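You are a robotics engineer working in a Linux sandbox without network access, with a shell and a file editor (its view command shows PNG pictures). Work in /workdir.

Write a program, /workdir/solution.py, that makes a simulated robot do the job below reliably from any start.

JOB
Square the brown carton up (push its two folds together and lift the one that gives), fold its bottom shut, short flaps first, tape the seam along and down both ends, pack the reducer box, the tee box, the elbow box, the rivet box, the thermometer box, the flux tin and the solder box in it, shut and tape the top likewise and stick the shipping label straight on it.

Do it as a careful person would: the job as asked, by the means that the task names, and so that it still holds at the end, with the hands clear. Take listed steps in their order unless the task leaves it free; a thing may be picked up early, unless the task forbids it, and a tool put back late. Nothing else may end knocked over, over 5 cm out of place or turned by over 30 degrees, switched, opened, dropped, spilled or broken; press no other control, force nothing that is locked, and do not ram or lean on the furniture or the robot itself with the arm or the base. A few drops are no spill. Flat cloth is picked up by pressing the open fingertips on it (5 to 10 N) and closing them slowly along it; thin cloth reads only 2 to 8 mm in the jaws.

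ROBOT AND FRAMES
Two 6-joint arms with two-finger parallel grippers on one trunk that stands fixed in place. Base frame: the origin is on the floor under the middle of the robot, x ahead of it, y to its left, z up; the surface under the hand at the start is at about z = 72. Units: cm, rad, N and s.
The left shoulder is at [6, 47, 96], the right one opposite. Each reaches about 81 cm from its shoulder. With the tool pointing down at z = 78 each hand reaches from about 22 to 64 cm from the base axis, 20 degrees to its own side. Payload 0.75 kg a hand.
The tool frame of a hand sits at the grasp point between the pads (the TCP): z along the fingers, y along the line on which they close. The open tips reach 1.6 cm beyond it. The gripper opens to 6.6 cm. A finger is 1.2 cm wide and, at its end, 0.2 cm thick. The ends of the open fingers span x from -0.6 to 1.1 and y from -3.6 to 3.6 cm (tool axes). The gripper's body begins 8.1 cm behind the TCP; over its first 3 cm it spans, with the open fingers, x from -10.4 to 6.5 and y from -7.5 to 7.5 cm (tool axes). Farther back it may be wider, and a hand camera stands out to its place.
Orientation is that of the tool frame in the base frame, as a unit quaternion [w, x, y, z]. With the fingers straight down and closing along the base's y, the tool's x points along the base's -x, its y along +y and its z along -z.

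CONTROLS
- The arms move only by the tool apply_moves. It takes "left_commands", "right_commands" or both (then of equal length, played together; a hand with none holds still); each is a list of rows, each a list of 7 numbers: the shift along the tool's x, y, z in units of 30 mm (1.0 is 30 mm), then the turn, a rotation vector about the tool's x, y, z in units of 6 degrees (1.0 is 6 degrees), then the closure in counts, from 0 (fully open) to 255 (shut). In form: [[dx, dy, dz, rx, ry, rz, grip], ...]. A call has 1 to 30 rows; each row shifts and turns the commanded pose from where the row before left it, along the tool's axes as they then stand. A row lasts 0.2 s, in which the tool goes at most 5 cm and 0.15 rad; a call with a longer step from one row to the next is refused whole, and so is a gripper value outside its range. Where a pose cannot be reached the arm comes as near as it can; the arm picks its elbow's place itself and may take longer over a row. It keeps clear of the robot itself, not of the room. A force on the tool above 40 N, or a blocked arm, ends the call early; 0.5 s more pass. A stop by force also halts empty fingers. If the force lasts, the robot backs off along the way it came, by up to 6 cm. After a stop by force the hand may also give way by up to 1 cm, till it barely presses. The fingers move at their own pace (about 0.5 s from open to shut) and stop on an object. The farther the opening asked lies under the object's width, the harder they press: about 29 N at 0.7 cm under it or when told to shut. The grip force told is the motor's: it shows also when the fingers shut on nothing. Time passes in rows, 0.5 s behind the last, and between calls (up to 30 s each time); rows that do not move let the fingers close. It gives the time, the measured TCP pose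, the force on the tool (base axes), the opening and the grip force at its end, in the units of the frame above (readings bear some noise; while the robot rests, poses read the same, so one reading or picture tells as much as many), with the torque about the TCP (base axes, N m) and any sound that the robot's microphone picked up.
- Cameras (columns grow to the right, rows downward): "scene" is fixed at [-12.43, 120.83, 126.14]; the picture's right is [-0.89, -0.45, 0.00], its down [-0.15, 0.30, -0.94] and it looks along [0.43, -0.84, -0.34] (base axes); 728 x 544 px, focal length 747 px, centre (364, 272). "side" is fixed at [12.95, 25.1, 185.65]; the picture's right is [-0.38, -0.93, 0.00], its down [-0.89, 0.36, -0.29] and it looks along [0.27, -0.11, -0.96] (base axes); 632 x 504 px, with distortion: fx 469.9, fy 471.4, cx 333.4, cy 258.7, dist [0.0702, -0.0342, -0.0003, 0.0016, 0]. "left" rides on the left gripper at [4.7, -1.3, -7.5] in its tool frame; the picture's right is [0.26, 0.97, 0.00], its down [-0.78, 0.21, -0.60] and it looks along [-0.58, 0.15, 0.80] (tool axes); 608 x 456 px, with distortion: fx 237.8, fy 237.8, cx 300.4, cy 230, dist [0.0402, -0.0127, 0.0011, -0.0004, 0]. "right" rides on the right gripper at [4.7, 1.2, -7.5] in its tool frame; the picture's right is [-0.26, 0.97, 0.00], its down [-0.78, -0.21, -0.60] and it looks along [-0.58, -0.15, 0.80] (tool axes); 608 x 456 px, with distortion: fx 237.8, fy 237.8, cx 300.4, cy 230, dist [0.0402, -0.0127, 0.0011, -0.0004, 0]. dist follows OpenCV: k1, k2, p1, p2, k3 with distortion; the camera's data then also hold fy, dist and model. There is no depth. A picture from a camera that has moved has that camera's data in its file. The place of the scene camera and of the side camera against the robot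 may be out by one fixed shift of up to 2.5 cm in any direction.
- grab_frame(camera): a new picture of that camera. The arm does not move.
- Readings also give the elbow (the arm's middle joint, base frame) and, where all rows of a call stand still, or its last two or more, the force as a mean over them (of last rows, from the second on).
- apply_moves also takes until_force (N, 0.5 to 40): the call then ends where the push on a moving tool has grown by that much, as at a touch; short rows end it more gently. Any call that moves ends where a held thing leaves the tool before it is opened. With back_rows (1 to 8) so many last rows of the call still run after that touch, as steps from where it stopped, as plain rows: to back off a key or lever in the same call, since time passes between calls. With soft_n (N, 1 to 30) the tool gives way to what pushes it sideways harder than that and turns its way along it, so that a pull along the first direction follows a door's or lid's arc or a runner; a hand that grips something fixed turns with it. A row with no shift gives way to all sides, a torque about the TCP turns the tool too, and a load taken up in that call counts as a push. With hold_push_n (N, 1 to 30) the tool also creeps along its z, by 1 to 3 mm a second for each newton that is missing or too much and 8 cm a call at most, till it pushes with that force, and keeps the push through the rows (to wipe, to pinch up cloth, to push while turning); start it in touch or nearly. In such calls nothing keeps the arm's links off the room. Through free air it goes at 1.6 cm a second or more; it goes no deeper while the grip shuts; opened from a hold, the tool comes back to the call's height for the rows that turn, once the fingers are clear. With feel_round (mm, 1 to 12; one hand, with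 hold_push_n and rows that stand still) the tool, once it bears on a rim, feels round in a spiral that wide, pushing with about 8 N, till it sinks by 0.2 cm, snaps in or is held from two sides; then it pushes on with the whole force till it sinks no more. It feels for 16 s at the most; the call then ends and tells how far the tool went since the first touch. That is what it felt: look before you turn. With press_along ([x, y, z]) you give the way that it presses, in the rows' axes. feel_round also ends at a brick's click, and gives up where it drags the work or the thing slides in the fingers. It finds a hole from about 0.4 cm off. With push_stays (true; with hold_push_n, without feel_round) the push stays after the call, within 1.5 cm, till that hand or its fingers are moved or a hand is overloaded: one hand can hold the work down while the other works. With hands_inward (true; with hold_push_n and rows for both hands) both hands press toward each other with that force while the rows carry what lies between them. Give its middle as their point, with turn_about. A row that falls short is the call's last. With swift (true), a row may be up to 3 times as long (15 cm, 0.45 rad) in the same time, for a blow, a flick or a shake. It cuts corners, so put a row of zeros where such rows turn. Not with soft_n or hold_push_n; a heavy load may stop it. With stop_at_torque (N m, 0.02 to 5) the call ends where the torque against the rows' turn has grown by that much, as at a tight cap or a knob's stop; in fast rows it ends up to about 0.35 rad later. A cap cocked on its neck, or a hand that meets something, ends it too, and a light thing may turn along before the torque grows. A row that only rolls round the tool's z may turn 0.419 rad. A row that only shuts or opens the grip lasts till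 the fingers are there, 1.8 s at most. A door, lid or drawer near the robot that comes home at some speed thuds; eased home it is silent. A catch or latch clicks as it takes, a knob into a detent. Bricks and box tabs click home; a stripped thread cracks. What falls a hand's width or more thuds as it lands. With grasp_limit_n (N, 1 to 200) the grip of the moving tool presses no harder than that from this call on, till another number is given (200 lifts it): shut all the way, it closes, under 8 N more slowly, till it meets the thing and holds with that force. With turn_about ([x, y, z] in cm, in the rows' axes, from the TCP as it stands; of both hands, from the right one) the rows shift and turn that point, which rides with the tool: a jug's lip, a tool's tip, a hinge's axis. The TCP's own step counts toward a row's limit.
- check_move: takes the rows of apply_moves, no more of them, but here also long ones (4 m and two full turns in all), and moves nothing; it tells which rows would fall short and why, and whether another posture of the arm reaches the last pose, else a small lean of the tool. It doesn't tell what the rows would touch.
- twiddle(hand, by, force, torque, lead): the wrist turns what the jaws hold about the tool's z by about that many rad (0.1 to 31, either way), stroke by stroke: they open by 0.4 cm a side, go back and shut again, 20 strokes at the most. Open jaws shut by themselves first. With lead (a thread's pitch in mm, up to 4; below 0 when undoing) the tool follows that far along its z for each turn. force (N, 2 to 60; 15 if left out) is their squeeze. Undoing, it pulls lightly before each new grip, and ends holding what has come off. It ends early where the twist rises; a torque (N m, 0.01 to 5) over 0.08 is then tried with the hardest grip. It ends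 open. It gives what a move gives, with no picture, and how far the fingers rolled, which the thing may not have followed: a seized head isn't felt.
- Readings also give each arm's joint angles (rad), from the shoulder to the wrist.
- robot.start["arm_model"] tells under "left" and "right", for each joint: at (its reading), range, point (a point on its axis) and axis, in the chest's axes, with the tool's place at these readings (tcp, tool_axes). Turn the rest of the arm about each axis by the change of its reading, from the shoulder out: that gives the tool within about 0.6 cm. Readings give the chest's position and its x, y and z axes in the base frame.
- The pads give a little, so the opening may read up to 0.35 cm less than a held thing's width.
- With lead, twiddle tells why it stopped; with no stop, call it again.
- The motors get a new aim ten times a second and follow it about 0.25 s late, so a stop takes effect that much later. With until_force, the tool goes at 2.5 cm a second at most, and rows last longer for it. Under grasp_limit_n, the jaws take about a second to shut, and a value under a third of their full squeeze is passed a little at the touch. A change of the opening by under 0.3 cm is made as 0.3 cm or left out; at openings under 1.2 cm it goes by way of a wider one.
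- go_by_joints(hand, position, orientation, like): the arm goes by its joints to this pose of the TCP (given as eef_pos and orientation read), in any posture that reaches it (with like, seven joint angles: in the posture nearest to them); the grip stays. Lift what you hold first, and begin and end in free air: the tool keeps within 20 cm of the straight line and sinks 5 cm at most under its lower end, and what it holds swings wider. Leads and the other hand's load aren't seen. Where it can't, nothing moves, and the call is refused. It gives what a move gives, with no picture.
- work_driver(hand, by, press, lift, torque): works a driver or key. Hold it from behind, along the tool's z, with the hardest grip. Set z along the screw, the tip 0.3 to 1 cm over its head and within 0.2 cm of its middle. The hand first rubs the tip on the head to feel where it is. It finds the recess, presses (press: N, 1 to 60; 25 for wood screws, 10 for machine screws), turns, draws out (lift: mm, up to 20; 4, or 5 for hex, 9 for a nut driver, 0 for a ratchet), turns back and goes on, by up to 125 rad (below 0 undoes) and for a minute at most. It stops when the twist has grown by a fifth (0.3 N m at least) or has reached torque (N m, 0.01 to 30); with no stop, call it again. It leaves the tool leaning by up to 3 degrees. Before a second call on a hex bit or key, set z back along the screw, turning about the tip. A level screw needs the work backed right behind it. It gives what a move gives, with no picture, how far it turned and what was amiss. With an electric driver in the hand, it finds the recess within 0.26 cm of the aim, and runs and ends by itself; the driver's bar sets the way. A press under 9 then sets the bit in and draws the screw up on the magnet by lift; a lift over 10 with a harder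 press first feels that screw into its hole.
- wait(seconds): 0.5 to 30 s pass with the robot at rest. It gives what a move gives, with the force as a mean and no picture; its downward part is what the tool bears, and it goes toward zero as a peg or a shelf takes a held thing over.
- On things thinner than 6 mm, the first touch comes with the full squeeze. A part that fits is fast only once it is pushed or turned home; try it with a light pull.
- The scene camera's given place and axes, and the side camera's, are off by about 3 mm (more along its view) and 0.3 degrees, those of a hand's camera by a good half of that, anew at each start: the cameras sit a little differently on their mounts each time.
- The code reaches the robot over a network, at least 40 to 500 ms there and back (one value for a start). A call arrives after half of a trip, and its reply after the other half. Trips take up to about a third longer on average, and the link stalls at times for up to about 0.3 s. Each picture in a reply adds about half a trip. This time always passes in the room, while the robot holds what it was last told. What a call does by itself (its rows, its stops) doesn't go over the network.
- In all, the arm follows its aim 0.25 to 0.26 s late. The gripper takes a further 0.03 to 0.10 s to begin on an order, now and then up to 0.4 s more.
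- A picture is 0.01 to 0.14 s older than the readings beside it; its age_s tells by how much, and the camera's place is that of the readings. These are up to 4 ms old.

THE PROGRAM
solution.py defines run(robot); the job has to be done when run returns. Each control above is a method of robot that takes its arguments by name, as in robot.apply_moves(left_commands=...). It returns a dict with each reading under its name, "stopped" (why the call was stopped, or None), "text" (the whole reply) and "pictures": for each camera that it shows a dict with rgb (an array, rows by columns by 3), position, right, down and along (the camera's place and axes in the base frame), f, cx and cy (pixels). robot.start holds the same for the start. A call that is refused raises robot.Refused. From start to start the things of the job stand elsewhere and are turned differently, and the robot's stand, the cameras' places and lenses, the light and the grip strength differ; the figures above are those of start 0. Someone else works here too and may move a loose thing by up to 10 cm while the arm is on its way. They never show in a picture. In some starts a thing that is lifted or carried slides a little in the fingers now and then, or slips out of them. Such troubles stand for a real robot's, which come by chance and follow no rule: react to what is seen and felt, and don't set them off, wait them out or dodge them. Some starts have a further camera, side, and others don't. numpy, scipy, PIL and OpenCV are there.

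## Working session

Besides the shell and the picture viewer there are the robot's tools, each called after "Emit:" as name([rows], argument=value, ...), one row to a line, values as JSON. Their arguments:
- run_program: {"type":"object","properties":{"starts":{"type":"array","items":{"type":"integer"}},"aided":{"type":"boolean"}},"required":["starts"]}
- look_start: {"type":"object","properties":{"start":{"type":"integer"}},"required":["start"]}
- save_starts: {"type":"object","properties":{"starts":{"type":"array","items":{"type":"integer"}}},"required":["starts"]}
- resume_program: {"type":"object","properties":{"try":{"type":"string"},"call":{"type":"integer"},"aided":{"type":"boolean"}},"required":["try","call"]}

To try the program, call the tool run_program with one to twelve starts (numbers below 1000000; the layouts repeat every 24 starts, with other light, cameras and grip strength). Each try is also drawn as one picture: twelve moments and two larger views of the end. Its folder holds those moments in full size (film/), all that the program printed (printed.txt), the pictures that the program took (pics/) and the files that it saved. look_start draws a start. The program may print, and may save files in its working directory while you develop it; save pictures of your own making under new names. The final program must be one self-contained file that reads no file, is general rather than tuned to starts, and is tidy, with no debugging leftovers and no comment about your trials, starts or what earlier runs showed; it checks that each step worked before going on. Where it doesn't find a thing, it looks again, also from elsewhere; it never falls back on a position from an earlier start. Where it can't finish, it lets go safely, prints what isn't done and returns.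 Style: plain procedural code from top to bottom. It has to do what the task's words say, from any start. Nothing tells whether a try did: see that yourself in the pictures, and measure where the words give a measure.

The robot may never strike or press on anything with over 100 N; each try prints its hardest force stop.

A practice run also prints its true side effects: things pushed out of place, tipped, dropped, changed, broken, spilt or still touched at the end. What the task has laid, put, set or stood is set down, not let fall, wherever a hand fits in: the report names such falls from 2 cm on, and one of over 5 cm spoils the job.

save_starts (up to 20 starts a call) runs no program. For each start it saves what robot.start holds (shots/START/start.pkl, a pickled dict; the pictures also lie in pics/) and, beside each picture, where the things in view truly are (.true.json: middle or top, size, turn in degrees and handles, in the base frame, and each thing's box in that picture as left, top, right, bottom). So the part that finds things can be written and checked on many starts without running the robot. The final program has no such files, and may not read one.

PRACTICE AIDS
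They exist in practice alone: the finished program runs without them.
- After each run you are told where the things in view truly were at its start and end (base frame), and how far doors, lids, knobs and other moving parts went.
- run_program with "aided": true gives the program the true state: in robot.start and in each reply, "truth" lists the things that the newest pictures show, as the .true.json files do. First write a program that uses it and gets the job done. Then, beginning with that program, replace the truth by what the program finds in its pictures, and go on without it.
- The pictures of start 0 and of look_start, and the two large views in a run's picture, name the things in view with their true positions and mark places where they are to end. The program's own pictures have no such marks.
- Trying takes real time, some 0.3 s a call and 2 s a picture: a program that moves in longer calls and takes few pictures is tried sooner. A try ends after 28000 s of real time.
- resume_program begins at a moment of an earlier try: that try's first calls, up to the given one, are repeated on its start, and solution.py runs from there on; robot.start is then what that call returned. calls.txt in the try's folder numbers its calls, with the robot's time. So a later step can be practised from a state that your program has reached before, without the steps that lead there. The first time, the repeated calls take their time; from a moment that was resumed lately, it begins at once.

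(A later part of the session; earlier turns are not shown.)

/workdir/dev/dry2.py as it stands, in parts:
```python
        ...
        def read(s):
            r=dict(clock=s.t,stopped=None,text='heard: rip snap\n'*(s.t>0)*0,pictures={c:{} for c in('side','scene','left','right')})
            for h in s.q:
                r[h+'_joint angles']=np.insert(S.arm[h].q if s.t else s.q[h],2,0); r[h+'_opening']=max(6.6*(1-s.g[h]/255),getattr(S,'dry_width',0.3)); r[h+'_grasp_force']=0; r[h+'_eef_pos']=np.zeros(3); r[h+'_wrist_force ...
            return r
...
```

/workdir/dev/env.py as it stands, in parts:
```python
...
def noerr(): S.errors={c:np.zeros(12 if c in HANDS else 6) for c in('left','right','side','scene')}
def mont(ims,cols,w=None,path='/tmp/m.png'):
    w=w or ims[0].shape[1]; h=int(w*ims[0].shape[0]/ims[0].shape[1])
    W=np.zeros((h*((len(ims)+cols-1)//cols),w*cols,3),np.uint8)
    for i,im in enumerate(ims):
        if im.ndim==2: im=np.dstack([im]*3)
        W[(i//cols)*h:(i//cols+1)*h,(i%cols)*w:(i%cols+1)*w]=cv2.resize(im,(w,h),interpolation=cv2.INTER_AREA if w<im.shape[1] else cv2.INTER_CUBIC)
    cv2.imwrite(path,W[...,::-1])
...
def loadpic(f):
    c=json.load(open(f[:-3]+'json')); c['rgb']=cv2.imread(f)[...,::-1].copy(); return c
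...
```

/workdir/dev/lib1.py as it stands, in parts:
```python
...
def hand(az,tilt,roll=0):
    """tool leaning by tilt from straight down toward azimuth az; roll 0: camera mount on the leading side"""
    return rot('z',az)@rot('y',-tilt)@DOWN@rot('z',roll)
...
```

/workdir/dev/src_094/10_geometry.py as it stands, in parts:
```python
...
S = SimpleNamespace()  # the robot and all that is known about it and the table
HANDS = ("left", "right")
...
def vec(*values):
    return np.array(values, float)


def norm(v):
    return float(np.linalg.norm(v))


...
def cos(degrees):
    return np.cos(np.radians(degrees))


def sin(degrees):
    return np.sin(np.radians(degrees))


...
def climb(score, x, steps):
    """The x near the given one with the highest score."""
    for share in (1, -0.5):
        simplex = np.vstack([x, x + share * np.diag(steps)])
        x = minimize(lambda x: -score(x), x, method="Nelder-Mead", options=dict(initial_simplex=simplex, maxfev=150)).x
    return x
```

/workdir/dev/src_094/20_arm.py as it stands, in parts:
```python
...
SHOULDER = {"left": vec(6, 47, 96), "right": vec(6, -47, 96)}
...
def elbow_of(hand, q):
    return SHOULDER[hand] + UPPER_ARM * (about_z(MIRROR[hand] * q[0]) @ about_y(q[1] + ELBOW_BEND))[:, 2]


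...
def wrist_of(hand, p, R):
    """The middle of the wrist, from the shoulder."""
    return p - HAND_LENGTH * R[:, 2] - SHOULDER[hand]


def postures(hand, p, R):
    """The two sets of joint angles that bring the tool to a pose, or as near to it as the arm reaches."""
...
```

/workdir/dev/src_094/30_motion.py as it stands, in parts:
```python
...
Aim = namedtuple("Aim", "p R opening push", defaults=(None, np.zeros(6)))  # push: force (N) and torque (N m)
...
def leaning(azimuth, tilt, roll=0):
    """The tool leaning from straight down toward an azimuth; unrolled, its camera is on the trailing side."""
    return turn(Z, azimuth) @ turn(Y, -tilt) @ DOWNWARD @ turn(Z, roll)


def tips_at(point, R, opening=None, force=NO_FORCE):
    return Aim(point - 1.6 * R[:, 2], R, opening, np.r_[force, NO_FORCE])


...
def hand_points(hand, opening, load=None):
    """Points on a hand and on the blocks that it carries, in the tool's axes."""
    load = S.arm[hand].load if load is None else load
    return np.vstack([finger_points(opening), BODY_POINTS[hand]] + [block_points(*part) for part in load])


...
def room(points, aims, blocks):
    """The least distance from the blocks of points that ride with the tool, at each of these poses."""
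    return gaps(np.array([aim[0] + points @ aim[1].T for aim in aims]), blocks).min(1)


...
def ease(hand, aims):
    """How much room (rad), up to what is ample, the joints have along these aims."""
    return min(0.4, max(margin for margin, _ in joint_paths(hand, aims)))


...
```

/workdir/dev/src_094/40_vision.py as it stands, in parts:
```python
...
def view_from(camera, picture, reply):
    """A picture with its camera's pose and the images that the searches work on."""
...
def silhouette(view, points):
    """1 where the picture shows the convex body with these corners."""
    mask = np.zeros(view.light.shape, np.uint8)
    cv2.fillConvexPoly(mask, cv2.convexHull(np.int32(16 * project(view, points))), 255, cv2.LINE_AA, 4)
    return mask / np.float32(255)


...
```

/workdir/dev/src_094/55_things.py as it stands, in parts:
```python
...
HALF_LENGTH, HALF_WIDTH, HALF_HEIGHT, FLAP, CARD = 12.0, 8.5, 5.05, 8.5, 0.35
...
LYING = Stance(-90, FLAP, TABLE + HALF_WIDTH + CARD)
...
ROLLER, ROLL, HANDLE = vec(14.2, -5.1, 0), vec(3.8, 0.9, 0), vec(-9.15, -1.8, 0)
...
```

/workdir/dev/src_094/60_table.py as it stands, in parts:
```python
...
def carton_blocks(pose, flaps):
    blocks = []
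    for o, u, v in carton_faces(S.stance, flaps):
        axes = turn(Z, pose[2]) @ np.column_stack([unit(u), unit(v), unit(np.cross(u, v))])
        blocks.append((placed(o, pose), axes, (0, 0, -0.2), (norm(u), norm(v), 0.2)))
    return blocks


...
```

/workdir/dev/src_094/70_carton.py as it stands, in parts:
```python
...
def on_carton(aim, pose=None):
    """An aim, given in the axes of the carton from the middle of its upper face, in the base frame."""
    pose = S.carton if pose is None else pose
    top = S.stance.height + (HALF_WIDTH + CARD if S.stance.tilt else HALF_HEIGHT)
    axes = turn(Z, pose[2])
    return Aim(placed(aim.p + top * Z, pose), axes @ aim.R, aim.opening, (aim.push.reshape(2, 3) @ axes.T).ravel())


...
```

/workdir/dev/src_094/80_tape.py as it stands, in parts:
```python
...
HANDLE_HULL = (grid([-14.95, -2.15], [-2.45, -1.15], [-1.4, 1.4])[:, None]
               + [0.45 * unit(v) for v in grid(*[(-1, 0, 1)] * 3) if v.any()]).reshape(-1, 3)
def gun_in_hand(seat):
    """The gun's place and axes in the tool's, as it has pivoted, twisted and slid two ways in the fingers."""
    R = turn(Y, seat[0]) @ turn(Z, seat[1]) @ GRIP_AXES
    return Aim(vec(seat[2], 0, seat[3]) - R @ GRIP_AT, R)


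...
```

```bash
cd /workdir/dev && cat > /tmp/g.py <<'E'
exec(open('/workdir/dev/env.py').read())
noerr()
d='/workdir/runs/095_start56/pics/'
ims=[]
p0=loadpic(d+'000_right.png')
Rc=np.column_stack([[-0.26,0.97,0],[-0.78,-0.21,-0.6],[-0.58,-0.15,0.8]]); U,_,Vt=np.linalg.svd(Rc); Rc=U@Vt; tc=vec(4.7,1.2,-7.5)
for n in (156,172,186,225):
    p=loadpic(d+f'{n}_right.png'); R=np.column_stack([p['right'],p['down'],p['along']])@Rc.T; P=p['position']-R@tc
    qs=postures('right',P,R)
    view=view_from('right',p,{'right_joint angles':np.insert(qs[0],2,0)}); hand=Aim(P,R)
    red = np.clip((-0.04 - view.green) / 0.1, 0, 1) * (view.light > 3) - 0.5
    def handle(seat):
        gun = gun_in_hand(seat)
        return silhouette(view, hand.p + (gun.p + HANDLE_HULL @ gun.R.T) @ hand.R.T)
    seat = climb(lambda seat: (handle(seat) * red).sum() - 20 * norm(seat / vec(20, 5, 1, 1)) ** 2, np.zeros(4), vec(-6, 4, 0.6, 0.6))
    g=gun_in_hand(seat*vec(.6,0,1.4,0))
    print(n,'tcp',P,'z',R[:,2],'seat',seat,np.average(red, weights=handle(seat)),'roller',P+R@(g.p+g.R@ROLLER),'q',qs[0],qs[1])
    im=p['rgb'].copy(); m=handle(seat)>0.5; e=m^cv2.erode(m.astype(np.uint8),np.ones((3,3)))>0; im[e]=(0,255,0); ims.append(im)
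mont(ims,4,400)
# lock fold joint paths
S.stance=LYING; S.arm={h:SimpleNamespace(q=np.zeros(6),opening=0,load=[]) for h in HANDS}
hinge = vec(HALF_LENGTH + CARD, HALF_HEIGHT - CARD, -7.7)
def fold(angle, away=0):
    inward = -X * cos(angle) - Y * sin(angle)
    point = hinge + 6 * (Y * cos(angle) - X * sin(angle)) - away * inward
    return on_carton(tips_at(point, leaning(-180 + 0.38 * angle, 75), 0))
for pose in [(39,8,90),(38,10,92),(37.5,11,96),(41,4,90)]:
    S.carton=vec(*pose)
    print(pose)
    for a in (-10,30,70,110):
        f=fold(a); print('  ',a,f.p,'wrist',wrist_of('left',f.p,f.R)+SHOULDER['left'],postures('left',f.p,f.R)[1],'elbow',elbow_of('left',postures('left',f.p,f.R)[1]))
E
OMP_NUM_THREADS=1 python3 /tmp/g.py; grep -h "squaring" ../runs/09[23]_*/log.txt | head -40; grep -n "ROLLER\b.*=\|GUN_PARTS.*=" -A3 src/55_things.py | head -30
```

```text
156 tcp [ 59.01 -11.31 109.31] z [ 0.54  0.84 -0.06] seat [-2.98  1.6  -0.73  0.29] 0.36657873 roller [52.41 -8.   92.58] q [ 0.42  0.44  1.48  1.97  0.63 -1.86] [ 0.42  0.44  1.48 -1.17 -0.63  1.28]
172 tcp [ 50.56  -5.29 110.7 ] z [ 0.55  0.82 -0.17] seat [-8.65 -0.39  0.06  0.17] 0.38328004 roller [48.83 -6.44 91.44] q [ 0.65  0.26  1.63  1.97  0.35 -2.18] [ 0.65  0.26  1.63 -1.17 -0.35  0.96]
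186 tcp [ 40.91 -16.82 110.87] z [ 0.45  0.88 -0.16] seat [-11.96   0.36   2.14   0.41] 0.38648388 roller [ 29.49 -12.    92.42] q [ 0.45 -0.15  2.15  1.88  0.67 -1.63] [ 0.45 -0.15  2.15 -1.26 -0.67  1.51]
225 tcp [ 54.1    8.53 107.95] z [ 0.05  1.   -0.04] seat [-9.1   1.71 -0.05 -0.05] 0.42265144 roller [46.4   9.56 90.38] q [ 0.65  1.09  0.34  1.4   0.89 -1.11] [ 0.65  1.09  0.34 -1.74 -0.89  2.03]
(39, 8, 90)
   -10 [28.49 22.93 82.41] wrist [29.77 42.18 87.58] [ 0.2   0.6   2.46 -1.46 -1.3   0.09] elbow [ 27.34  42.67 117.48]
   30 [28.8  18.86 82.41] wrist [24.99 37.77 87.58] [ 0.45  0.59  2.57 -0.92 -1.32 -0.02] elbow [ 25.5   37.53 117.58]
   70 [31.56 16.09 82.41] wrist [22.92 33.34 87.58] [ 0.68  0.59  2.55 -0.43 -1.31  0.  ] elbow [ 22.86  33.39 117.58]
   110 [35.32 15.86 82.41] wrist [22.46 30.24 87.58] [ 0.79  0.59  2.49 -0.05 -1.25  0.  ] elbow [ 21.23  31.51 117.53]
(38, 10, 92)
   -10 [26.98 24.56 82.41] wrist [27.58 43.84 87.58] [ 0.15  0.59  2.55 -1.46 -1.31  0.  ] elbow [ 27.44  43.86 117.58]
   30 [27.43 20.5  82.41] wrist [22.96 39.27 87.58] [ 0.43  0.6   2.65 -0.89 -1.38 -0.09] elbow [ 25.87  37.94 117.41]
   70 [30.28 17.83 82.41] wrist [21.04 34.76 87.58] [ 0.68  0.6   2.62 -0.38 -1.38 -0.03] elbow [ 22.89  33.27 117.49]
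   110 [34.05 17.73 82.41] wrist [20.7  31.65 87.58] [ 0.81  0.59  2.56  0.   -1.32  0.  ] elbow [ 20.99  31.35 117.58]
(37.5, 11, 96)
   -10 [25.49 24.75 82.41] wrist [24.75 44.03 87.58] [ 0.16  0.6   2.64 -1.35 -1.33 -0.1 ] elbow [ 27.53  43.59 117.45]
   30 [26.22 20.74 82.41] wrist [20.45 39.15 87.58] [ 0.5   0.62  2.72 -0.74 -1.45 -0.14] elbow [ 25.52  36.39 117.02]
   70 [29.25 18.27 82.41] wrist [18.86 34.52 87.58] [ 0.77  0.6   2.67 -0.23 -1.44 -0.03] elbow [ 21.74  31.72 117.31]
   110 [33.02 18.44 82.41] wrist [18.73 31.39 87.58] [ 0.89  0.59  2.6   0.15 -1.36  0.01] elbow [ 19.72  30.18 117.54]
(41, 4, 90)
   -10 [30.49 18.93 82.41] wrist [31.77 38.18 87.58] [ 0.33  0.61  2.36 -1.36 -1.27  0.17] elbow [ 26.91  39.84 117.14]
   30 [30.8  14.86 82.41] wrist [26.99 33.77 87.58] [ 0.56  0.6   2.44 -0.83 -1.24  0.08] elbow [ 24.46  35.37 117.43]
   70 [33.56 12.09 82.41] wrist [24.92 29.34 87.58] [ 0.75  0.6   2.41 -0.37 -1.19  0.05] elbow [ 22.03  32.04 117.32]
   110 [37.32 11.86 82.41] wrist [24.46 26.24 87.58] [ 0.84  0.62  2.34  0.   -1.12 -0.  ] elbow [ 20.74  30.43 117.06]
squaring [42.5 0.4 -78.5] [9.2 12.8 21.6] best [41 1.4 -90 ] -0.08
squaring [41.7 1 -87.3] [0.2 0.5 1 ] best [41 1 -90] -0.08
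squaring [45.6 5.7 -95.4] [6.3 6.6 8.1] best [39 6.7 -94 ] -0.04
squaring [39.8 6.5 -93.3] [0.7 4.3 4.7] best [39 7 -94] -0.04
squaring [38.9 7 -94.5] [-0 0.2 4.6] best [39 7 -94] -0.04
squaring [38.1 -9.6 -96 ] [1.9 2.2 2.7] best [41 -8.1 -90 ] -0.08
squaring [41 -8.3 -90.5] [-0.1 -0.1 0.2] best [41 -8.3 -90 ] -0.08
squaring [43.6 -1.9 -126.3] [6.7 7 7.5] best [40 -6.4 -90 ] -0.06
squaring [40.2 -7.2 -92.9] [0.1 0.8 5.7] best [41 -6.7 -90 ] -0.06
squaring [42.4 -8.9 -95.5] [7.8 9 10.9] best [40 -6.4 -90 ] -0.06
squaring [42.9 -7.7 -93.5] [4.9 5.9 5.5] best [41 -6.7 -90 ] -0.07
squaring [41.2 -7.7 -90.5] [0.2 0.5 2.9] best [41 -6.7 -90 ] -0.07
squaring [40.7 -3.5 -90.5] [4 6.3 6.6] best [41 -6.5 -90 ] -0.07
squaring [41.2 -7.4 -91.2] [0.1 0.6 4.6] best [40 -6.4 -90 ] -0.06
squaring [46 -5.5 -90.1] [1.3 1.5 4 ] best [43 -7 -90] 0.89
squaring [46 -5.6 -90.4] [1.3 1.6 3.5] best [43 -7.1 -90 ] 0.9
squaring [45.1 -0.4 -88.5] [10.9 12.9 10.5] best [40 1.6 -86 ] 0.39
squaring [40.3 1.5 -86 ] [0.8 6.3 20.4] best [40 2 -86] 0.4
squaring [39.8 4.7 -74.7] [4.1 4.4 5.9] best [39 2.2 -90 ] -0.01
squaring [39.5 2.3 -89.4] [-0 0.1 0.2] best [39.5 2.3 -89.4] -0.02
squaring [43.6 -1.9 -126.3] [6.7 7 7.5] best [41 -6.4 -90 ] -0.06
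squaring [41.1 -7.2 -93.1] [0.8 4.2 6.6] best [41 -6.7 -90 ] -0.08
squaring [41.2 -5.2 -88.9] [0.1 0.8 6.8] best [41 -6.7 -90 ] -0.08
squaring [35.8 9.2 -87.2] [3.6 3.5 3.3] best [39 10.2 -86 ] 1.31
squaring [39.2 10 -86.3] [1.2 2.2 6.2] best [39.2 10 -86.3] 1.22
squaring [38.7 0 -90.3] [0.7 0.4 0.6] best [39 -0.5 -90 ] 0.15
squaring [38.6 -0 -90.6] [0.6 0.4 0.5] best [39 -0.5 -90 ] 0.17
squaring [43.5 -1.7 -126 ] [6.6 6.9 7.4] best [40 -6.2 -90 ] -0.06
squaring [40.1 -5.5 -92.8] [0.6 4.7 7 ] best [41 -6.5 -90 ] -0.07
squaring [41.3 -7.2 -89.3] [0 0.2 2 ] best [41 -6.7 -90 ] -0.06
squaring [43.5 -1.9 -126.4] [6.6 7 7.4] best [41 -6.4 -90 ] -0.06
squaring [40.9 -7.6 -92.8] [1.7 2.7 4.1] best [41 -6.6 -90 ] -0.08
squaring [41.3 -4.8 -88.8] [0.2 1.9 6.9] best [41 -6.8 -90 ] -0.06
150:ROLLER, ROLL, HANDLE = vec(14.2, -5.1, 0), vec(3.8, 0.9, 0), vec(-9.15, -1.8, 0)
151-GUN_LIES = BOARD + 2.9
152-
153-
```

View /tmp/m.png

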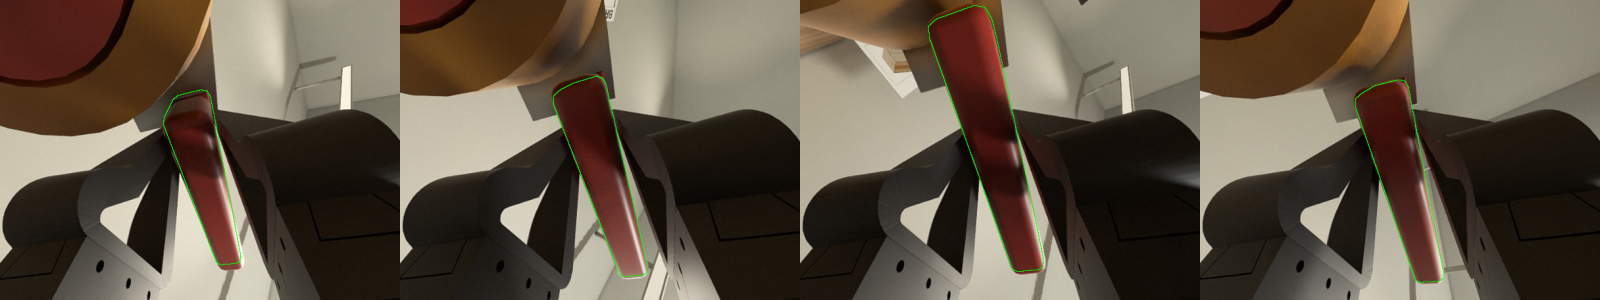

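```bash
cd /workdir/dev && cat src/60_table.py && grep -h "out of reach\|fell short\|short" ../runs/0[789]*/log.txt | grep -v "==" | cut -c1-260 | head; grep -h -B6 -A3 "lock angle 68" ../runs/09*/log.txt | cut -c1-250
```

```text
# ---------------------------------------------------------------- what stands where

DISC = ((5.35, 2.2), (4.2, 4.2), (2.2, 5.35))
GUN_PARTS = [(ROLL - vec(a, b, 2.9), ROLL + vec(a, b, 2.7)) for a, b in DISC] + [
    (HANDLE - vec(6.15, 1.1, 1.7), HANDLE + vec(6.15, 1.1, 1.7)), (vec(10, -6.3, -2.9), vec(15.4, -2.5, 2.7))]
LOOKOUTS = [((38, -14, 106), (42, -14), 0), ((28, -32, 102), (44, -18), 20), ((48, -22, 99), (43, -8), 60),
            ((33, -16, 97), (45, -30), -55), ((50, -38, 104), (43, -20), -90), ((42, -44, 100), (46, -40), 10)]


def parts_of(name):
    """The blocks, in its own axes, that stand for a thing on the table."""
    if name == "tape gun":
        return [(low + GUN_LIES * Z, high + GUN_LIES * Z) for low, high in GUN_PARTS]
    if name == "label feeder":
        return [((-1.8, -6, TABLE), (8.6, 6, LABEL_LIES)), ((-5.7, -3.8, LABEL_LIES - 0.2), (0, 3.8, LABEL_LIES))]
    length, width, height = S.sizes[name]
    return [((-length / 2, -width / 2, TABLE), (length / 2, width / 2, BOARD + height))]


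def blocks_of(names):
    return [(vec(*S.things[name][:2], 0), turn(Z, S.things[name][2]), low, high)
            for name in names if name in S.things for low, high in parts_of(name)]


def level_at(place):
    """The height of the board or table at a place."""
    return BOARD if gaps(vec(*place[:2], TABLE + 0.5), blocks_of(["order board", "tape board"])) < 0 else TABLE


def carton_blocks(pose, flaps):
    blocks = []
    for o, u, v in carton_faces(S.stance, flaps):
        axes = turn(Z, pose[2]) @ np.column_stack([unit(u), unit(v), unit(np.cross(u, v))])
        blocks.append((placed(o, pose), axes, (0, 0, -0.2), (norm(u), norm(v), 0.2)))
    return blocks


def surroundings(without=()):
    """Blocks for the table, the robot, what stands at the back of the table, and the loose things."""
    fixed = [((0, -90, 0), (99, 90, TABLE)), ((-40, -65, 0), (17, 65, 83)), ((S.back, -25, 0), (99, 10, 77)),
             ((S.back + 4, -8, 0), (99, 75, 85)), ((S.back + 9, -8, 0), (99, 75, 98))]
    return [(0 * Z, np.eye(3), *block) for block in fixed] + blocks_of(set(S.things) - set(without))


def obstacles():
    return surroundings() + (carton_blocks(S.carton, S.flaps) if S.stance else [])


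def lookout(hand, place, target, swing):
    """A pose from which a hand's camera sees a place on the table; all three are given for the right hand."""
    mirror = vec(1, MIRROR[hand], 1)
    p = mirror * place
    return Aim(p, frame(mirror * vec(*target, TABLE) - p - 7.5 * Z, heading(90 + swing * MIRROR[hand])) @ turn(Y, 12))


def park(hand):
    """Takes a hand up and aside, out of the way and out of the overview."""
    travel(hand, Aim(vec(30, -42 * MIRROR[hand], 103), leaning(20 * MIRROR[hand], 10)), may_park=False)


def overview():
    return [look(S.overview)]


def survey():
    """Looks at the table from several places, which calibrates arms and cameras, and finds the things."""
    hand_views, views = [], []
    for place, target, swing in LOOKOUTS:
        goals = {hand: postures(hand, *lookout(hand, place, target, swing)[:2])[0] for hand in HANDS}
        play({hand: [Row(q, OPEN, np.zeros(6)) for q in joint_rows(hand, S.arm[hand].q, goals[hand])] for hand in HANDS})
        hand_views += [look(hand) for hand in HANDS]
        views = views or overview()
    views += overview()
    S.things = calibrate(views[1:], hand_views)
    views[0].R, views[0].t = views[1].R, views[1].t
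    flat = placed(CORNERS * vec(22, 15, 1) + BOARD * Z, S.things["carton"])
    S.background = fine_slopes(views[1]) * (1 - silhouette(views[1], flat))
    for hand in HANDS:
        S.arm[hand].q = true_joints(hand)
    board = S.things["tape board"]
    gun = find_gun(views, board, 22)
    label = find_label(views, vec(*board[:2], board[2] + 90), 20, LABEL_LIES)
    check(gun is not None and label is not None, "the tape gun or the label is not to be seen")
    S.things.update({"tape gun": gun, "label feeder": label})
    for name in ITEMS:
        pose, certainty = find_item(name, S.sizes[name], views + hand_views[-4::2], S.things["order board"], 19)
        if certainty > 0.62:
            S.things[name], S.back = pose, max(S.back, pose[0] + 5)
    compare_things()  #D


def see_flat_carton():
    view = look(S.overview)
    view.dark |= robot_in(view)
    pose, = find_flat_things([view], 1)
    for window in (8, 5, 4):
        misfit = match_outlines(view, [pose], window)
        pose = least_squares(lambda x: misfit(None, [x]), pose, pose, vec(3, 3, 5), window / 4)
    S.things["carton"] = pose
    compare_things()  #D


def see_tube():
    """Finds the lying carton however far it has sprung back, and tells whether it stands square."""
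    flat = S.things.pop("carton", None)
    pose = S.carton if flat is None else vec(*placed((-5, 0, 0), flat)[:2], flat[2] + 180)
    views = overview()
    fits = {fold: fit_carton(views, LYING._replace(fold=fold), pose, [55 * (fold > 80), 0, 0, 0], 15 if S.failures else 9)
            for fold in (2, 18, 32, 88)}
    fold = max(fits, key=lambda fold: fits[fold][2])
    note("   TUBE", fold, fits[fold][0], [round(fit[2], 2) for fit in fits.values()], true_carton(), truth_line())  #D
    S.carton, S.flaps, _ = fits[fold]
    S.stance = LYING if fold > 80 else None
    if not S.stance:
        S.things["carton"] = vec(*placed((-8.5, 0, 0), S.carton)[:2], S.carton[2] - 180)
        S.sizes["carton"] = *FLAT_THINGS["carton"], 17 * sin(fold - 2)
    return fold > 80


def see_carton(*flaps):
    """Finds the carton anew; each flap is given by its angle or by the range in which it may be.

    The first look after a failure allows for any turn.
    """
    flaps = flaps or S.flaps
    views = overview()
    pose, angles, share = fit_carton(views, S.stance, S.carton, flaps)
    if share < 0.55 or norm((pose - S.carton) * vec(1, 1, 0.3)) > 2.6:
        for turned, reach in ((0, 11), (-45, 15), (45, 15))[:3 if S.unsure else 1]:
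            wide = fit_carton(views, S.stance, S.carton + turned * Z, flaps, reach)
            pose, angles, share = wide if wide[2] > share + 0.03 + 0.001 * abs(turned) else (pose, angles, share)
    compare_carton(pose, angles, share)  #D
    check(share > 0.25, "the carton is not where it should be")
    S.carton, S.flaps, S.unsure = pose, angles, False


def top_of(view, stance, pose):
    """How the carton looks from above: "open" and dark within, "taped" with a stripe along it, or "plain"."""
    height = stance.height + (HALF_WIDTH if stance.tilt else HALF_HEIGHT + FLAP * (stance == UPRIGHT))
    points = placed(grid(span(9, 0.5), span(5.5, 0.5) + FLAP / 2 * (stance == HALF_TURNED), [height]), pose)
    image = cv2.GaussianBlur(np.dstack([view.light, view.warmth]), (0, 0), 1.5)
    colours = sample(np.where(robot_in(view)[..., None], np.float32("nan"), image), project(view, points))
    colours = colours[np.isfinite(colours[:, 0])]
    if len(colours) < 0.2 * len(points):
        return "hidden"
    dark, spread = S.wood[view.camera][0] - colours[:, 0].mean(), np.ptp(np.percentile(colours, (10, 90), 0), 0).sum()
    note("   top", tuple(stance)[:2], pose, "dark %.2f spread %.2f" % (dark, spread))  #D
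    return "open" if dark > 0.15 else "taped" if spread > 0.13 else "plain"


def see_stance(choices):
    """Finds the carton after a turn. Its outline is much the same any way up, so the choices go by its top."""
    view = look(S.overview)
    fits = {top: fit_carton([view], stance, S.carton, flaps, 15 if S.failures else 9) for top, (stance, flaps) in choices.items()}
    top = max(fits, key=lambda top: fits[top][2] + (top_of(view, choices[top][0], fits[top][0]) == top))
    note("   STANCE", top, [round(fit[2], 2) for fit in fits.values()]); compare_carton(*fits[top])  #D
    check(fits[top][2] > 0.25, "the carton is not where it should be")
    S.stance, (S.carton, S.flaps, _), S.unsure = choices[top][0], fits[top], False


def confirm_carton(allowed=3):
    """Looks whether the carton still stands where the hands are about to take it.

    They may hide too much of it, so the last tries go by the look with the hands parked.
    """
    if S.failures < 2:
        before = S.carton
        see_carton()
        check(norm((S.carton - before) * vec(1, 1, 0.2)) < allowed, "the carton has moved")


def footprint_gap(pose, length, width):
    """The distance from the boards of a rectangle on the table."""
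    outline = block_points((-length / 2, -width / 2, TABLE + 0.5), (length / 2, width / 2, TABLE + 0.6))
    return gaps(placed(outline, pose), blocks_of(["order board", "tape board"])).min()


def free_spot(x, y, azimuth):
    """The place nearest to x, y at which the carton stands well clear of the boards."""
    def cost(pose):
        return norm((pose - (x, y, azimuth)) * vec(1.5, 1, 0)) + 4 * max(0, 2.5 - footprint_gap(pose, 25, 18))
    return min(grid(x + span(2, 1), y + span(10, 0.5), [azimuth]), key=cost)
CHECKPOINT 4 fold the short bottom flaps call 61 cpu 18
[63 135] fold_short_flaps:1445 r p[40.3 -20.2 102.2] d[-0 -0.2 -0.6] a1 F[1 0 -3] o3.80
[64 139] fold_short_flaps:1445 r p[38.8 -18.8 100.4] d[0.2 -0 -1.3] a2 F[4 2 -2] o3.80
[65 140] fold_short_flaps:1445 r p[38.7 -18.8 101.2] d[0.1 -0 -0.4] a1 F[1 1 -3] o0.00
[66 141] fold_short_flaps:1451 l p[38.3 18.1 102.3] d[-0.1 0.2 -0.5] a1 F[-0 0 -4] o3.80
[67 146] fold_short_flaps:1451 l p[36.7 9.2 103.5] d[0.3 -0 -1.8] a2 F[1 -2 -3] o3.80
[68 147] fold_short_flaps:1451 l p[36.5 9.3 99 ] d[0.1 0.1 -0.3] a0 F[0 -1 2] o6.60
[69] SEEN fold_short_flaps:1452 [38.3 -1.1 91.4] [52 0 0 0] 0.47 moved [0.1 0 0 ] err [-0.2 -0.3 -0.6] z 85.6 left b=55 left wall=87
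[70 149] fold_short_flaps:1454 r p[38.5 -16.9 98 ] d[-0.2 -0.3 -0.2] a0 F[1 0 1] o0.00 l p[36.4 9.3 96.2] d[-0.1 0.1 -0.1] a0 F[1 -1 2] o6.60
[71 151] fold_short_flaps:1459 l p[36.8 8.6 90.5] d[0.2 0.2 -0.4] a1 F[-5 6 2] o6.60
[50 105] lock_square:1482 l p[40.1 13.9 102.7] d[0 0.1 -0.6] a1 F[1 -1 -3] o4.00
[51 109] lock_square:1482 l p[30.1 30.4 88.2] d[0.3 -0 -0.2] a1 F[2 -1 2] o4.00
[52 111] lock_square:1482 l p[30.2 20.4 82.1] d[0.3 -0.1 -0.3] a1 F[-2 2 3] o0.00
[53] SEEN lock_square:1483 [40.2 4.7 90.6] [0 0 0 0] 0.78 moved [0 1 0] err [-0.1 -0.2 -0.4] z 80.85 left wall=86
[54 115] lock_square:1486 l p[34.7 11.9 81.9] d[-1.7 -0.6 -0.5] a2 F[-12 2 5] o0.00
[55] SEEN lock_square:1487 [42 3.1 86.2] [100 0 0 0] 0.77 moved [1.9 -1.6 -4.4] err [-0.1 -0.6 0.2] z 80.85 left b=73 left wall=88
lock angle 68
[56 119] lock_square:1486 l p[37.9 11.3 81.7] d[-1 0.1 -0.7] a1 F[-14 6 6] o0.00
[57] SEEN lock_square:1487 [42.1 3.1 86 ] [100 0 0 0] 0.80 moved [0.1 0 -0.2] err [-0.1 -0.5 -0 ] z 80.85 left b=106 left wall=88
lock angle 99
```

```bash
cd /workdir/dev && grep -n "def report" -A16 devtools.py | cut -c1-220; cat > /tmp/g.py <<'E'
exec(open('/workdir/dev/env.py').read())
noerr()
S.stance=LYING; S.arm={h:SimpleNamespace(q=np.zeros(6),opening=0,load=[]) for h in HANDS}
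hinge = vec(HALF_LENGTH + CARD, HALF_HEIGHT - CARD, -7.7)
print(HALF_LENGTH,HALF_HEIGHT,HALF_WIDTH,FLAP)
def fold(angle, az, roll, tilt=75,r=6, away=0):
    inward = -X * cos(angle) - Y * sin(angle)
    point = hinge + r * (Y * cos(angle) - X * sin(angle)) - away * inward
    return on_carton(tips_at(point, leaning(az(angle), tilt, roll), 0))
plat=[(0*Z,np.eye(3),(-40,-65,0),(17,65,83))]
A=np.arange(-10,111,10)
sched={'old':lambda a:-180+0.38*a,'new':lambda a:np.interp(a,(0,35,75,110),(-192,-186,-162,-140))}
for pose in [(39.1,8.4,93.7),(38,8,94),(37.5,9,96)]:
    S.carton=vec(*pose); print(pose)
    for k,az in sched.items():
        for roll in (0,12,-12):
            aims=[fold(a,az,roll) for a in A]
            print('  ',k,roll,np.round(room(hand_points('left',0),aims,plat),1),'ease',round(ease('left',aims),2))
S.carton=vec(39,8,90)
for k,az in sched.items():
    out=[]
    for a in A:
        f=fold(a,az,0); P=hand_points('left',0); P=P[P[:,2]<-1]
        out.append(room(P,[f],carton_blocks(S.carton,[a,0,0,0]))[0])
    print(k,np.round(out,1))
E
OMP_NUM_THREADS=1 python3 /tmp/g.py; grep -h "REACH\|reach" ../runs/0[6789]*/log.txt | cut -c1-330 | head -8
```

```text
31:def report(rows):
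32-    s=f"[{DEV.n} {S.reply['clock']:.0f}] {callers()}"
33-    for h in rows:
34-        m,a=measured(h),aimed(h); s+=f" {h[0]} p{m.p} d{m.p-a.p} a{np.degrees(norm(rotvec_of(m.R@a.R.T))):.0f} F{np.round(S.reply[h+'_wrist_force'])} o{opening_of(h):.2f}"+(f" tz{100*m.R[:,2]@S.reply[h+'_wrist_torque'
35-    if S.reply['stopped']: s+=' STOP '+S.reply['stopped'][11:110]
36-    for l in S.reply['text'].split('\n'):
37-        if 'out of reach' in l: s+=' SHORT '+l[:5]+l[57:170]
38-        if 'heard' in l: s+=' '+l
39-    note(s)
40-def audit(rows):
41-    if not S.things: return
42-    n=max(map(len,rows.values())); P={h:[Aim(*tool_pose(h,rows[h][min(i,len(rows[h])-1)].q)) if h in rows else aimed(h) for i in range(n)] for h in HANDS}
43-    for h,v in rows.items():
44-        pts=hand_points(h,v[-1].opening); o=HANDS[h=='left']; Q=np.array([r.q for r in v])-joint_offsets(h,S.errors[h]); m=np.minimum(Q-LOWEST,HIGHEST-Q)
45-        if m.min()<0.02: note(f'   LIMIT {callers()} {h} joint {m.min(0).argmin()+1} {m.min():.2f}')
46-        if np.abs(Q[:,4]).min()<0.1 and len(Q)>1: note(f'   SINGULAR {callers()} {h} {np.abs(Q[:,4]).min():.2f}')
47-        if Q[:,2].min()<0.3: note(f'   STRETCH {callers()} {h} {Q[:,2].min():.2f}')
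12.0 5.05 8.5 8.5
(39.1, 8.4, 93.7)
   old 0 [3.2 2.3 1.7 1.3 1.1 1.1 1.3 1.7 2.1 2.3 2.3 2.4 2.4] ease 0.4
   old 12 [3.3 2.6 2.1 1.6 1.5 1.5 1.6 2.  2.1 2.  2.  1.9 1.9] ease 0.4
   old -12 [2.9 2.3 1.9 1.6 1.6 1.6 1.7 2.  2.4 2.8 2.8 2.8 2.8] ease 0.4
   new 0 [4.7 4.6 4.5 4.5 4.7 4.6 4.2 3.9 3.8 3.9 3.3 2.8 2.5] ease 0.4
   new 12 [4.7 4.6 4.5 4.5 4.7 4.7 4.4 4.2 4.1 4.2 3.3 2.6 2.1] ease 0.4
   new -12 [4.3 4.3 4.1 4.2 4.4 4.4 4.1 3.9 3.8 4.  3.6 3.2 3. ] ease 0.4
(38, 8, 94)
   old 0 [ 1.9  1.1  0.5  0.1 -0.1 -0.1  0.1  0.5  1.   1.6  1.9  1.9  1.9] ease 0.4
   old 12 [2.1 1.4 0.8 0.4 0.3 0.3 0.4 0.8 1.3 1.5 1.5 1.5 1.5] ease 0.4
   old -12 [1.7 1.2 0.9 0.7 0.7 0.9 1.1 1.3 1.6 2.  2.3 2.4 2.5] ease 0.4
   new 0 [3.4 3.4 3.3 3.3 3.5 3.4 3.  2.7 2.6 2.7 2.6 2.3 2. ] ease 0.4
   new 12 [3.5 3.5 3.3 3.3 3.5 3.5 3.3 3.  3.  3.  2.4 1.9 1.7] ease 0.4
   new -12 [3.1 3.1 2.9 3.  3.2 3.2 3.  2.8 2.8 2.9 3.1 2.7 2.6] ease 0.4
(37.5, 9, 96)
   old 0 [ 0.6 -0.2 -0.5 -0.6 -0.6 -0.6 -0.4 -0.2  0.   0.6  1.3  1.4  1.5] ease 0.4
   old 12 [ 0.9  0.1 -0.1 -0.5 -0.7 -0.7 -0.5 -0.1  0.3  0.9  1.   1.1  1.2] ease 0.4
   old -12 [0.7 0.7 0.7 0.7 0.7 0.7 0.7 0.9 1.2 1.5 1.9 2.  2.1] ease 0.4
   new 0 [2.1 2.2 2.  2.1 2.3 2.2 1.8 1.6 1.6 1.7 2.  1.9 1.6] ease 0.4
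   new 12 [2.2 2.2 2.1 2.2 2.4 2.5 2.2 1.9 1.9 2.  1.8 1.4 1.4] ease 0.4
   new -12 [1.9 1.9 1.8 1.8 2.1 2.1 2.  1.9 1.9 2.1 2.3 2.3 2.2] ease 0.4
old [ 2.2  2.4  2.2  2.   1.7  1.5  1.2  0.8  0.5  0.1 -0.2 -0.2 -0.1]
new [ 2.3  2.   1.7  1.4  1.   0.7  0.4  0.2 -0.1 -0.2 -0.2 -0.  -0.2]
```

```bash
cd /workdir && grep -n "def probe" -A14 dev/devtools.py | cut -c1-250; for d in runs/087_start36 runs/092_start45; do echo == $d; awk '/CHECKPOINT 5 /,/TAPE/' $d/log.txt | grep -v "^\[[0-9]* [0-9]*\] roll:" | cut -c1-190 | sed -n 12,62p; done
```

```text
90:def probe():
91-    if DEV.dry or not DEV.T: return
92-    S.robot.grab_frame(camera='right')
93-    if 'red tape gun' in DEV.fresh:
94-        t=DEV.T['red tape gun']; d=(vec(*t['centre'])-t['handles'][0])@measured('right').R
95-        note('   PROBE twist',round(np.degrees(np.arctan2(d[1],d[0]))+10.9,1),'felt',round(S.seat[1],1),'pivot',round(-np.degrees(np.arctan2(d[2],d[0])))); true_roller(True)
96-def compare_gun(p):
97-    if 'red tape gun' in DEV.fresh: t=DEV.T['red tape gun']; note('   gun err',p-vec(*t['centre'][:2],t['yaw']))
98-def compare_item(k,p):
99-    if k in DEV.fresh: t=DEV.T[k]; note('   item err',k,vec(*(p[:2]-t['centre'][:2]),wrap(p[2]-t['yaw'],180)))
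100-def compare_packed(k):
101-    if DEV.T and not DEV.dry:
102-        peek('left'); note('   PACKED',[(n.split()[0],in_carton(vec(*DEV.T[n]['centre'])),round(wrap(DEV.T[n]['yaw']-S.carton[2],180)),round(DEV.T[n].get('tilt',0))) for n in ITEMS if n in DEV.fresh and n not in S.things][-3:])
103-def true_label():
104-    if 'shipping label' in DEV.fresh:
== runs/087_start36
[123 266] take_gun:1906 r p[59 -10.1 112.7] d[-0 0 -0.2] a1 F[-8 -4 -5] o2.18 tz15
[124 268] run_tape:2007 l p[32.4 5.7 99.7] d[-0.3 -0.1 -0.3] a1 F[-0 -1 2] o6.59
[125] SEEN run_tape:2008 [39.4 1.8 147.8] [85 85 54 46] 0.63 moved [-0.2 0.2 -0.4] err [0.3 0.4 -1.2] z 85.6 back b=53 front b=46 left b=89 left wall=88
[126 270] run_tape:2009 l p[32.4 6.1 98.7] d[-0.1 -0 -0.4] a1 F[4 -7 1] o6.59
[127 272] run_tape:2010 l p[32.2 6.2 92.3] d[-0.2 0.1 -0.3] a1 F[0 -2 21] o6.51
[128] SEEN run_tape:2012 [39.5 1.9 146.4] [90 90 90 90] 1.01 moved [0.1 0.1 -1.4] err [0.3 0.4 -1.6] z 85.6 back b=90 front b=90 left b=90 left wall=88
[129 274] start_tape:1977 r p[59.9 -11.2 110.4] d[0.2 -0.1 -0.2] a1 F[0 -0 -1] o2.18 tz9
roller [-16 2.5 105 ] [-15.9 -0 2.4] lead [-0.1 0 0.1] twist -0.0 wall 0.8
[130] GRIP true centre [4.2 -1.9 -0.7] pivot -3 twist 0.1 seen centre [4.4 -1.8 -0.3] x [-2.9 0.6 -0.3 0.9] seat [-1.8 -0 -0.4 0 ]
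TRUE roller [-16.2 -0.5 2.9] model [-16 -0.6 2.8]
sight seam 0.4 off -0.7 model [-16 -0.6 2.8] contrast 1.05
[132 277] roll_on_wall:1955 r p[61.1 -13.1 101.9] d[0.2 -0.1 -0 ] a0 F[1 0 -0] o2.18 tz-9
roller [-15.5 -4.3 114 ] [-15.7 0.7 -4.3] lead [0.1 0.2 0 ] twist -0.0 wall 0.0
[133 279] roll_on_wall:1960 r p[59 -11.7 100.8] d[-0 0.3 -1.1] a1 F[11 2 -7] o2.18 tz-45
roller [-13.5 -4.3 114 4 ] [-13.1 1 -5.3] lead [0.1 0.1 0.8] twist -0.0 wall -2.3
[134 280] roll_on_wall:1960 r p[58.7 -11.2 101.4] d[-0.4 0.7 -1.4] a1 F[4 -3 -10] o2.18 tz-64
roller [-13.5 -4.3 114 6.5] [-12.8 0.9 -4.9] lead [0.1 0.1 1.3] twist -0.0 wall -3.4
[135 282] roll_on_wall:1960 r p[58.3 -10.6 101.9] d[-0.7 1.3 -1.3] a2 F[4 -3 -10] o2.25 tz-80 heard: rip
roller [-13.5 -4.3 114 8.3] [-13.4 0.8 -5.1] lead [0.1 0.2 1.4] twist -4.2 wall -4.4
[136 283] roll_on_wall:1960 r p[58.2 -10.6 102.2] d[-0.8 1.4 -1.1] a2 F[9 -0 -9] o2.42 tz-92
roller [-13.5 -4.3 114 9.1] [-13.4 0.7 -4.9] lead [0.1 0.3 1.4] twist -10.5 wall -5.1
[137 284] roll_on_wall:1960 r p[58 -10.7 102.4] d[-0.8 1.4 -0.9] a3 F[12 1 -8] o2.62 tz-114
roller [-13.5 -4.3 114 9.3] [-13.4 0.9 -4.7] lead [0.1 0.3 1.4] twist -16.6 wall -6.4
PROBE twist -16.4 felt -16.6 pivot -4
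TRUE roller [-13.3 0.5 -4.8] model [-13.4 0.9 -4.7]
[139 286] roll_on_wall:1960 r p[58.4 -11.1 103.1] d[-0.4 0.9 -1.3] a3 F[7 -2 -10] o2.62 tz-116
roller [-13.5 -3.3 114 8.1] [-13.4 1 -3.7] lead [0.1 0.2 1.7] twist -16.6 wall -6.5
PROBE twist -16.9 felt -16.6 pivot -4
TRUE roller [-13.4 0.9 -3.8] model [-13.4 1 -3.7]
[141 288] roll_on_wall:1960 r p[58.7 -11.1 104.6] d[-0.2 0.9 -1.1] a2 F[5 -2 -10] o2.65 tz-96 heard: rip
roller [-13.5 -2.3 114 6.7] [-13.7 0.7 -2.3] lead [0.1 0.3 1.6] twist -17.6 wall -5.3
PROBE twist -16.9 felt -17.6 pivot -3
TRUE roller [-13.4 0.7 -2.3] model [-13.7 0.7 -2.3]
[143 290] roll_on_wall:1960 r p[58.8 -11.5 105.5] d[0 0.6 -1.1] a2 F[7 -1 -10] o2.65 tz-95 heard: rip
roller [-13.5 -1.3 114 6.6] [-13.7 0.9 -1.2] lead [0.1 0.3 1.5] twist -17.6 wall -5.3
PROBE twist -16.4 felt -17.6 pivot -4
TRUE roller [-13.2 0.7 -1.1] model [-13.7 0.9 -1.2]
[145 292] start_tape:1982 r p[59.5 -11.2 106.7] d[0.1 0.2 -0.1] a0 F[-7 -4 -3] o2.16 tz-6
roller [-14.1 -1.3 112 ] [-13.9 0.2 0.1] lead [0.1 0.2 1.5] twist -0.0 wall 0.1
[146 295] start_tape:1983 r p[49.7 -4.4 112.3] d[0.4 0.1 -1.1] a2 F[8 6 -5] o2.16 tz8
roller [-10.2 2.5 85 ] [-9.9 0.2 3 ] lead [0.1 0 1.5] twist -0.0 wall -0.0
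[147] GRIP true centre [4.9 -2.1 -0.6] pivot -4 twist -0.5 seen centre [4.9 -1.8 -0.3] x [-2.7 -0.5 0 0.5] seat [-1.6 -0 0 0 ]
TRUE roller [-10.4 -0.1 2.4] model [-10 0.4 2.5]
[148 297] start_tape:1986 r p[49.8 -4.3 113.1] d[0.4 0 -0.7] a1 F[-2 -3 -6] o2.16 tz20
roller [-10.2 2.5 85 ] [-10.2 0.1 3.3] lead [0.1 -0 0.9] twist -0.0 wall 0.6
sight seam 0.3 off -0.4 model [-10.2 0.1 3.3] contrast 1.1
[150 299] run_tape:2015 r p[49.5 -4.6 111.3] d[0.3 -0 -0.8] a1 F[4 3 8] o2.16 tz8 heard: rip
roller [-10.2 1.4 85 0 -12 ] [-10.4 0.1 1.4] lead [0.1 -0.1 0.9] twist -0.0 wall -0.1
[151 301] run_tape:2017 r p[46.9 -3 111.4] d[0.4 -0.2 -0.7] a2 F[6 2 5] o2.16 tz-6 heard: rip
roller [-6.9 1.4 85 0.5 -12 ] [-7.7 0.1 1.5] lead [0.8 -0.2 0.9] twist -0.0 wall -0.8
[152 303] run_tape:2017 r p[43 -0.2 111.4] d[0.3 -0.2 -0.6] a1 F[6 3 5] o2.16 tz-7 heard: rip, rip
== runs/092_start45
[126] SEEN run_tape:2027 [39.2 1.5 149.2] [85 85 54 46] 0.60 moved [-0.1 0.2 1.4]
[127 270] run_tape:2028 l p[32.3 5.7 98.9] d[0.1 0 -0.1] a0 F[1 -1 3] o6.60
[128 272] run_tape:2029 l p[31.9 5.6 92.6] d[-0.3 -0.1 -0 ] a1 F[-3 3 26] o6.54
[129] SEEN run_tape:2031 [39.2 1.5 148.2] [90 90 90 90] 0.74 moved [0 0 -1]
[130 274] start_tape:1996 r p[59.9 -10.9 110.5] d[0 -0.1 -0.1] a1 F[-5 -2 -4] o2.17 tz-5
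roller [-16 2.5 105 ] [-15.9 -0 2.5] lead [-0.1 0 -0 ] twist -0.0 wall -0.1
[131] GRIP seen centre [3.2 -1.8 0.1] x [-9.8 -0.9 -1.1 0.8] seat [-5.9 -0 -1.6 0 ]
sight seam 0.3 off -2.0 model [-16.3 -2 4.1] contrast 1.08
[133 277] roll_on_wall:1974 r p[60.6 -12.7 100.6] d[-0 -0 -0.2] a1 F[-1 0 -2] o2.17 tz0
roller [-15.5 -4.3 114 ] [-15.4 1 -4.4] lead [-0.2 -0 0.1] twist -0.0 wall 0.6
[134 279] roll_on_wall:1979 r p[58.8 -11 99.8] d[-0.2 0.5 -1.1] a1 F[10 1 -8] o2.17 tz-37
roller [-13.5 -4.3 114 4 ] [-13 0.8 -5.2] lead [-0.2 0.1 0.8] twist -0.0 wall -1.7
[135 280] roll_on_wall:1979 r p[58.5 -10.8 100.3] d[-0.5 0.9 -1.4] a1 F[9 1 -9] o2.19 tz-64
roller [-13.5 -4.3 114 6.5] [-13.1 0.8 -5.1] lead [-0.2 0.1 1.3] twist -1.0 wall -3.4
[136 282] roll_on_wall:1979 r p[58.4 -10.7 101 ] d[-0.5 0.9 -1.3] a2 F[6 -2 -9] o2.21 tz-81
roller [-13.5 -4.3 114 8.3] [-13.3 0.9 -4.6] lead [-0.2 0.1 1.4] twist -3.0 wall -4.4
[137 283] roll_on_wall:1979 r p[58.3 -10.7 101.3] d[-0.6 1 -1.1] a2 F[8 -1 -9] o2.26 tz-95 heard: rip
roller [-13.5 -4.3 114 9 ] [-13.3 0.8 -4.4] lead [-0.2 0.3 1.4] twist -5.0 wall -5.3
[138 284] roll_on_wall:1979 r p[58.1 -10.6 102.2] d[-0.6 1.1 -1.2] a3 F[6 -3 -10] o2.33 tz-96
roller [-13.5 -3.3 114 8.9] [-13.6 0.9 -3.7] lead [-0.2 0.3 1.5] twist -7.8 wall -5.4
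[139 286] roll_on_wall:1979 r p[58.1 -10.6 103.5] d[-0.6 1.2 -1.1] a3 F[6 -4 -10] o2.42 tz-114 heard: rip
roller [-13.5 -2.3 114 8.8] [-13.7 0.8 -2.5] lead [-0.2 0.3 1.5] twist -10.8 wall -6.4
[140 288] roll_on_wall:1979 r p[58.5 -11.1 104.4] d[-0.1 0.7 -1.1] a3 F[7 -3 -10] o2.42 tz-114 heard: rip
roller [-13.5 -1.3 114 7.6] [-13.5 1 -1.1] lead [-0.2 0.3 1.6] twist -10.8 wall -6.5
[141 289] start_tape:2001 r p[59.4 -11 105.5] d[-0.1 0.2 -0.3] a1 F[-6 -3 -4] o2.19 tz-5
roller [-14.1 -1.3 112 ] [-14.3 0.2 -0.1] lead [-0.2 0.1 1.6] twist -1.0 wall 0.1
[142 293] start_tape:2002 r p[49.7 -4.6 111.3] d[0.1 0.2 -1.1] a1 F[7 6 -5] o2.19 tz11
roller [-10.2 2.5 85 ] [-10.1 0.2 3.1] lead [-0.2 -0 1.6] twist -1.0 wall 0.1
[143] GRIP seen centre [3.9 -1.9 -0 ] x [-7.3 -1.4 -0.6 0.5] seat [-4.4 -1 -0.9 0 ]
[144 294] start_tape:2005 r p[49.9 -4.5 112.3] d[0.3 0 -0.8] a1 F[-2 -3 -4] o2.17 tz8
roller [-10.2 2.5 85 ] [-9.9 0.1 3.4] lead [-0.1 -0.1 0.9] twist -0.0 wall -0.0
sight seam 0.3 off -0.6 model [-9.9 0.1 3.4] contrast 1.18
[146 296] start_tape:2005 r p[49.4 -4.8 111.5] d[0.1 0.2 -0.9] a2 F[8 6 -5] o2.17 tz8
roller [-10.2 2.5 85 ] [-9.9 -0.1 2.5] lead [-0.4 -0 0.9] twist -0.0 wall -0.0
sight seam 0.3 off 0.0 model [-9.9 -0.1 2.5] contrast 1.17
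[148 298] run_tape:2034 r p[49.5 -5.1 110.5] d[-0 0.1 -0.7] a1 F[0 0 9] o2.17 tz20 heard: rip
roller [-10.2 1.4 85 0 -12 ] [-10.5 0.1 1.5] lead [-0.4 -0.1 0.9] twist -0.0 wall 0.5
[149 300] run_tape:2036 r p[47 -3.6 110.6] d[0.2 -0.2 -0.6] a2 F[4 2 5] o2.17 tz-2 heard: rip
roller [-6.9 1.4 85 0.5 -12 ] [-8 0.2 1.6] lead [0.5 -0.3 0.9] twist -0.0 wall -0.6
[150 302] run_tape:2036 r p[43 -0.8 110.7] d[0.3 -0.2 -0.5] a1 F[4 3 6] o2.17 tz-8 heard: rip
roller [-2.9 1.4 85 0.5 -12 ] [-3.1 -0.1 1.7] lead [0.7 -0.2 0.9] twist -0.0 wall -0.9
[151 307] run_tape:2038 l p[37 16.2 96.9] d[-0.1 -0 -0.2] a0 F[5 -5 -1] o6.60 heard: rip
[152 309] run_tape:2040 r p[37.8 2.4 110.7] d[0.3 -0.2 -0.6] a1 F[3 2 6] o2.17 tz4 heard: rip
roller [3.1 1.4 85 0.5 -12 ] [3.2 -0 1.7] lead [0.6 -0.2 0.9] twist -0.0 wall -0.3
[153 311] run_tape:2040 r p[33.6 5.1 110.7] d[0.3 0 -0.6] a1 F[-2 -5 6] o2.17 tz5 heard: rip
roller [8.1 1.4 85 0.5 -12 ] [8.4 -0.3 1.7] lead [0.3 0 0.9] twist -0.0 wall -0.2
[154 313] run_tape:2040 r p[31.7 6.1 110.6] d[0.3 0.1 -0.6] a1 F[0 -5 7] o2.17 tz5 heard: rip
roller [10.4 1.4 85 0.5 -12 ] [10.6 0 1.7] lead [0.2 0 0.9] twist -0.0 wall -0.2
[155 315] run_tape:2042 l p[44.6 6.2 95.6] d[-0.2 0 -0.1] a0 F[-8 6 -1] o3.00
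[156 317] run_tape:2043 l p[44.9 6 92.6] d[0 -0.2 0.7] a1 F[-2 3 29] o3.03
[157 323] finish_tape:2015 r p[12.9 17.7 103.8] d[0.1 0.1 -0.1] a1 F[2 -9 -3] o2.17 tz25
```

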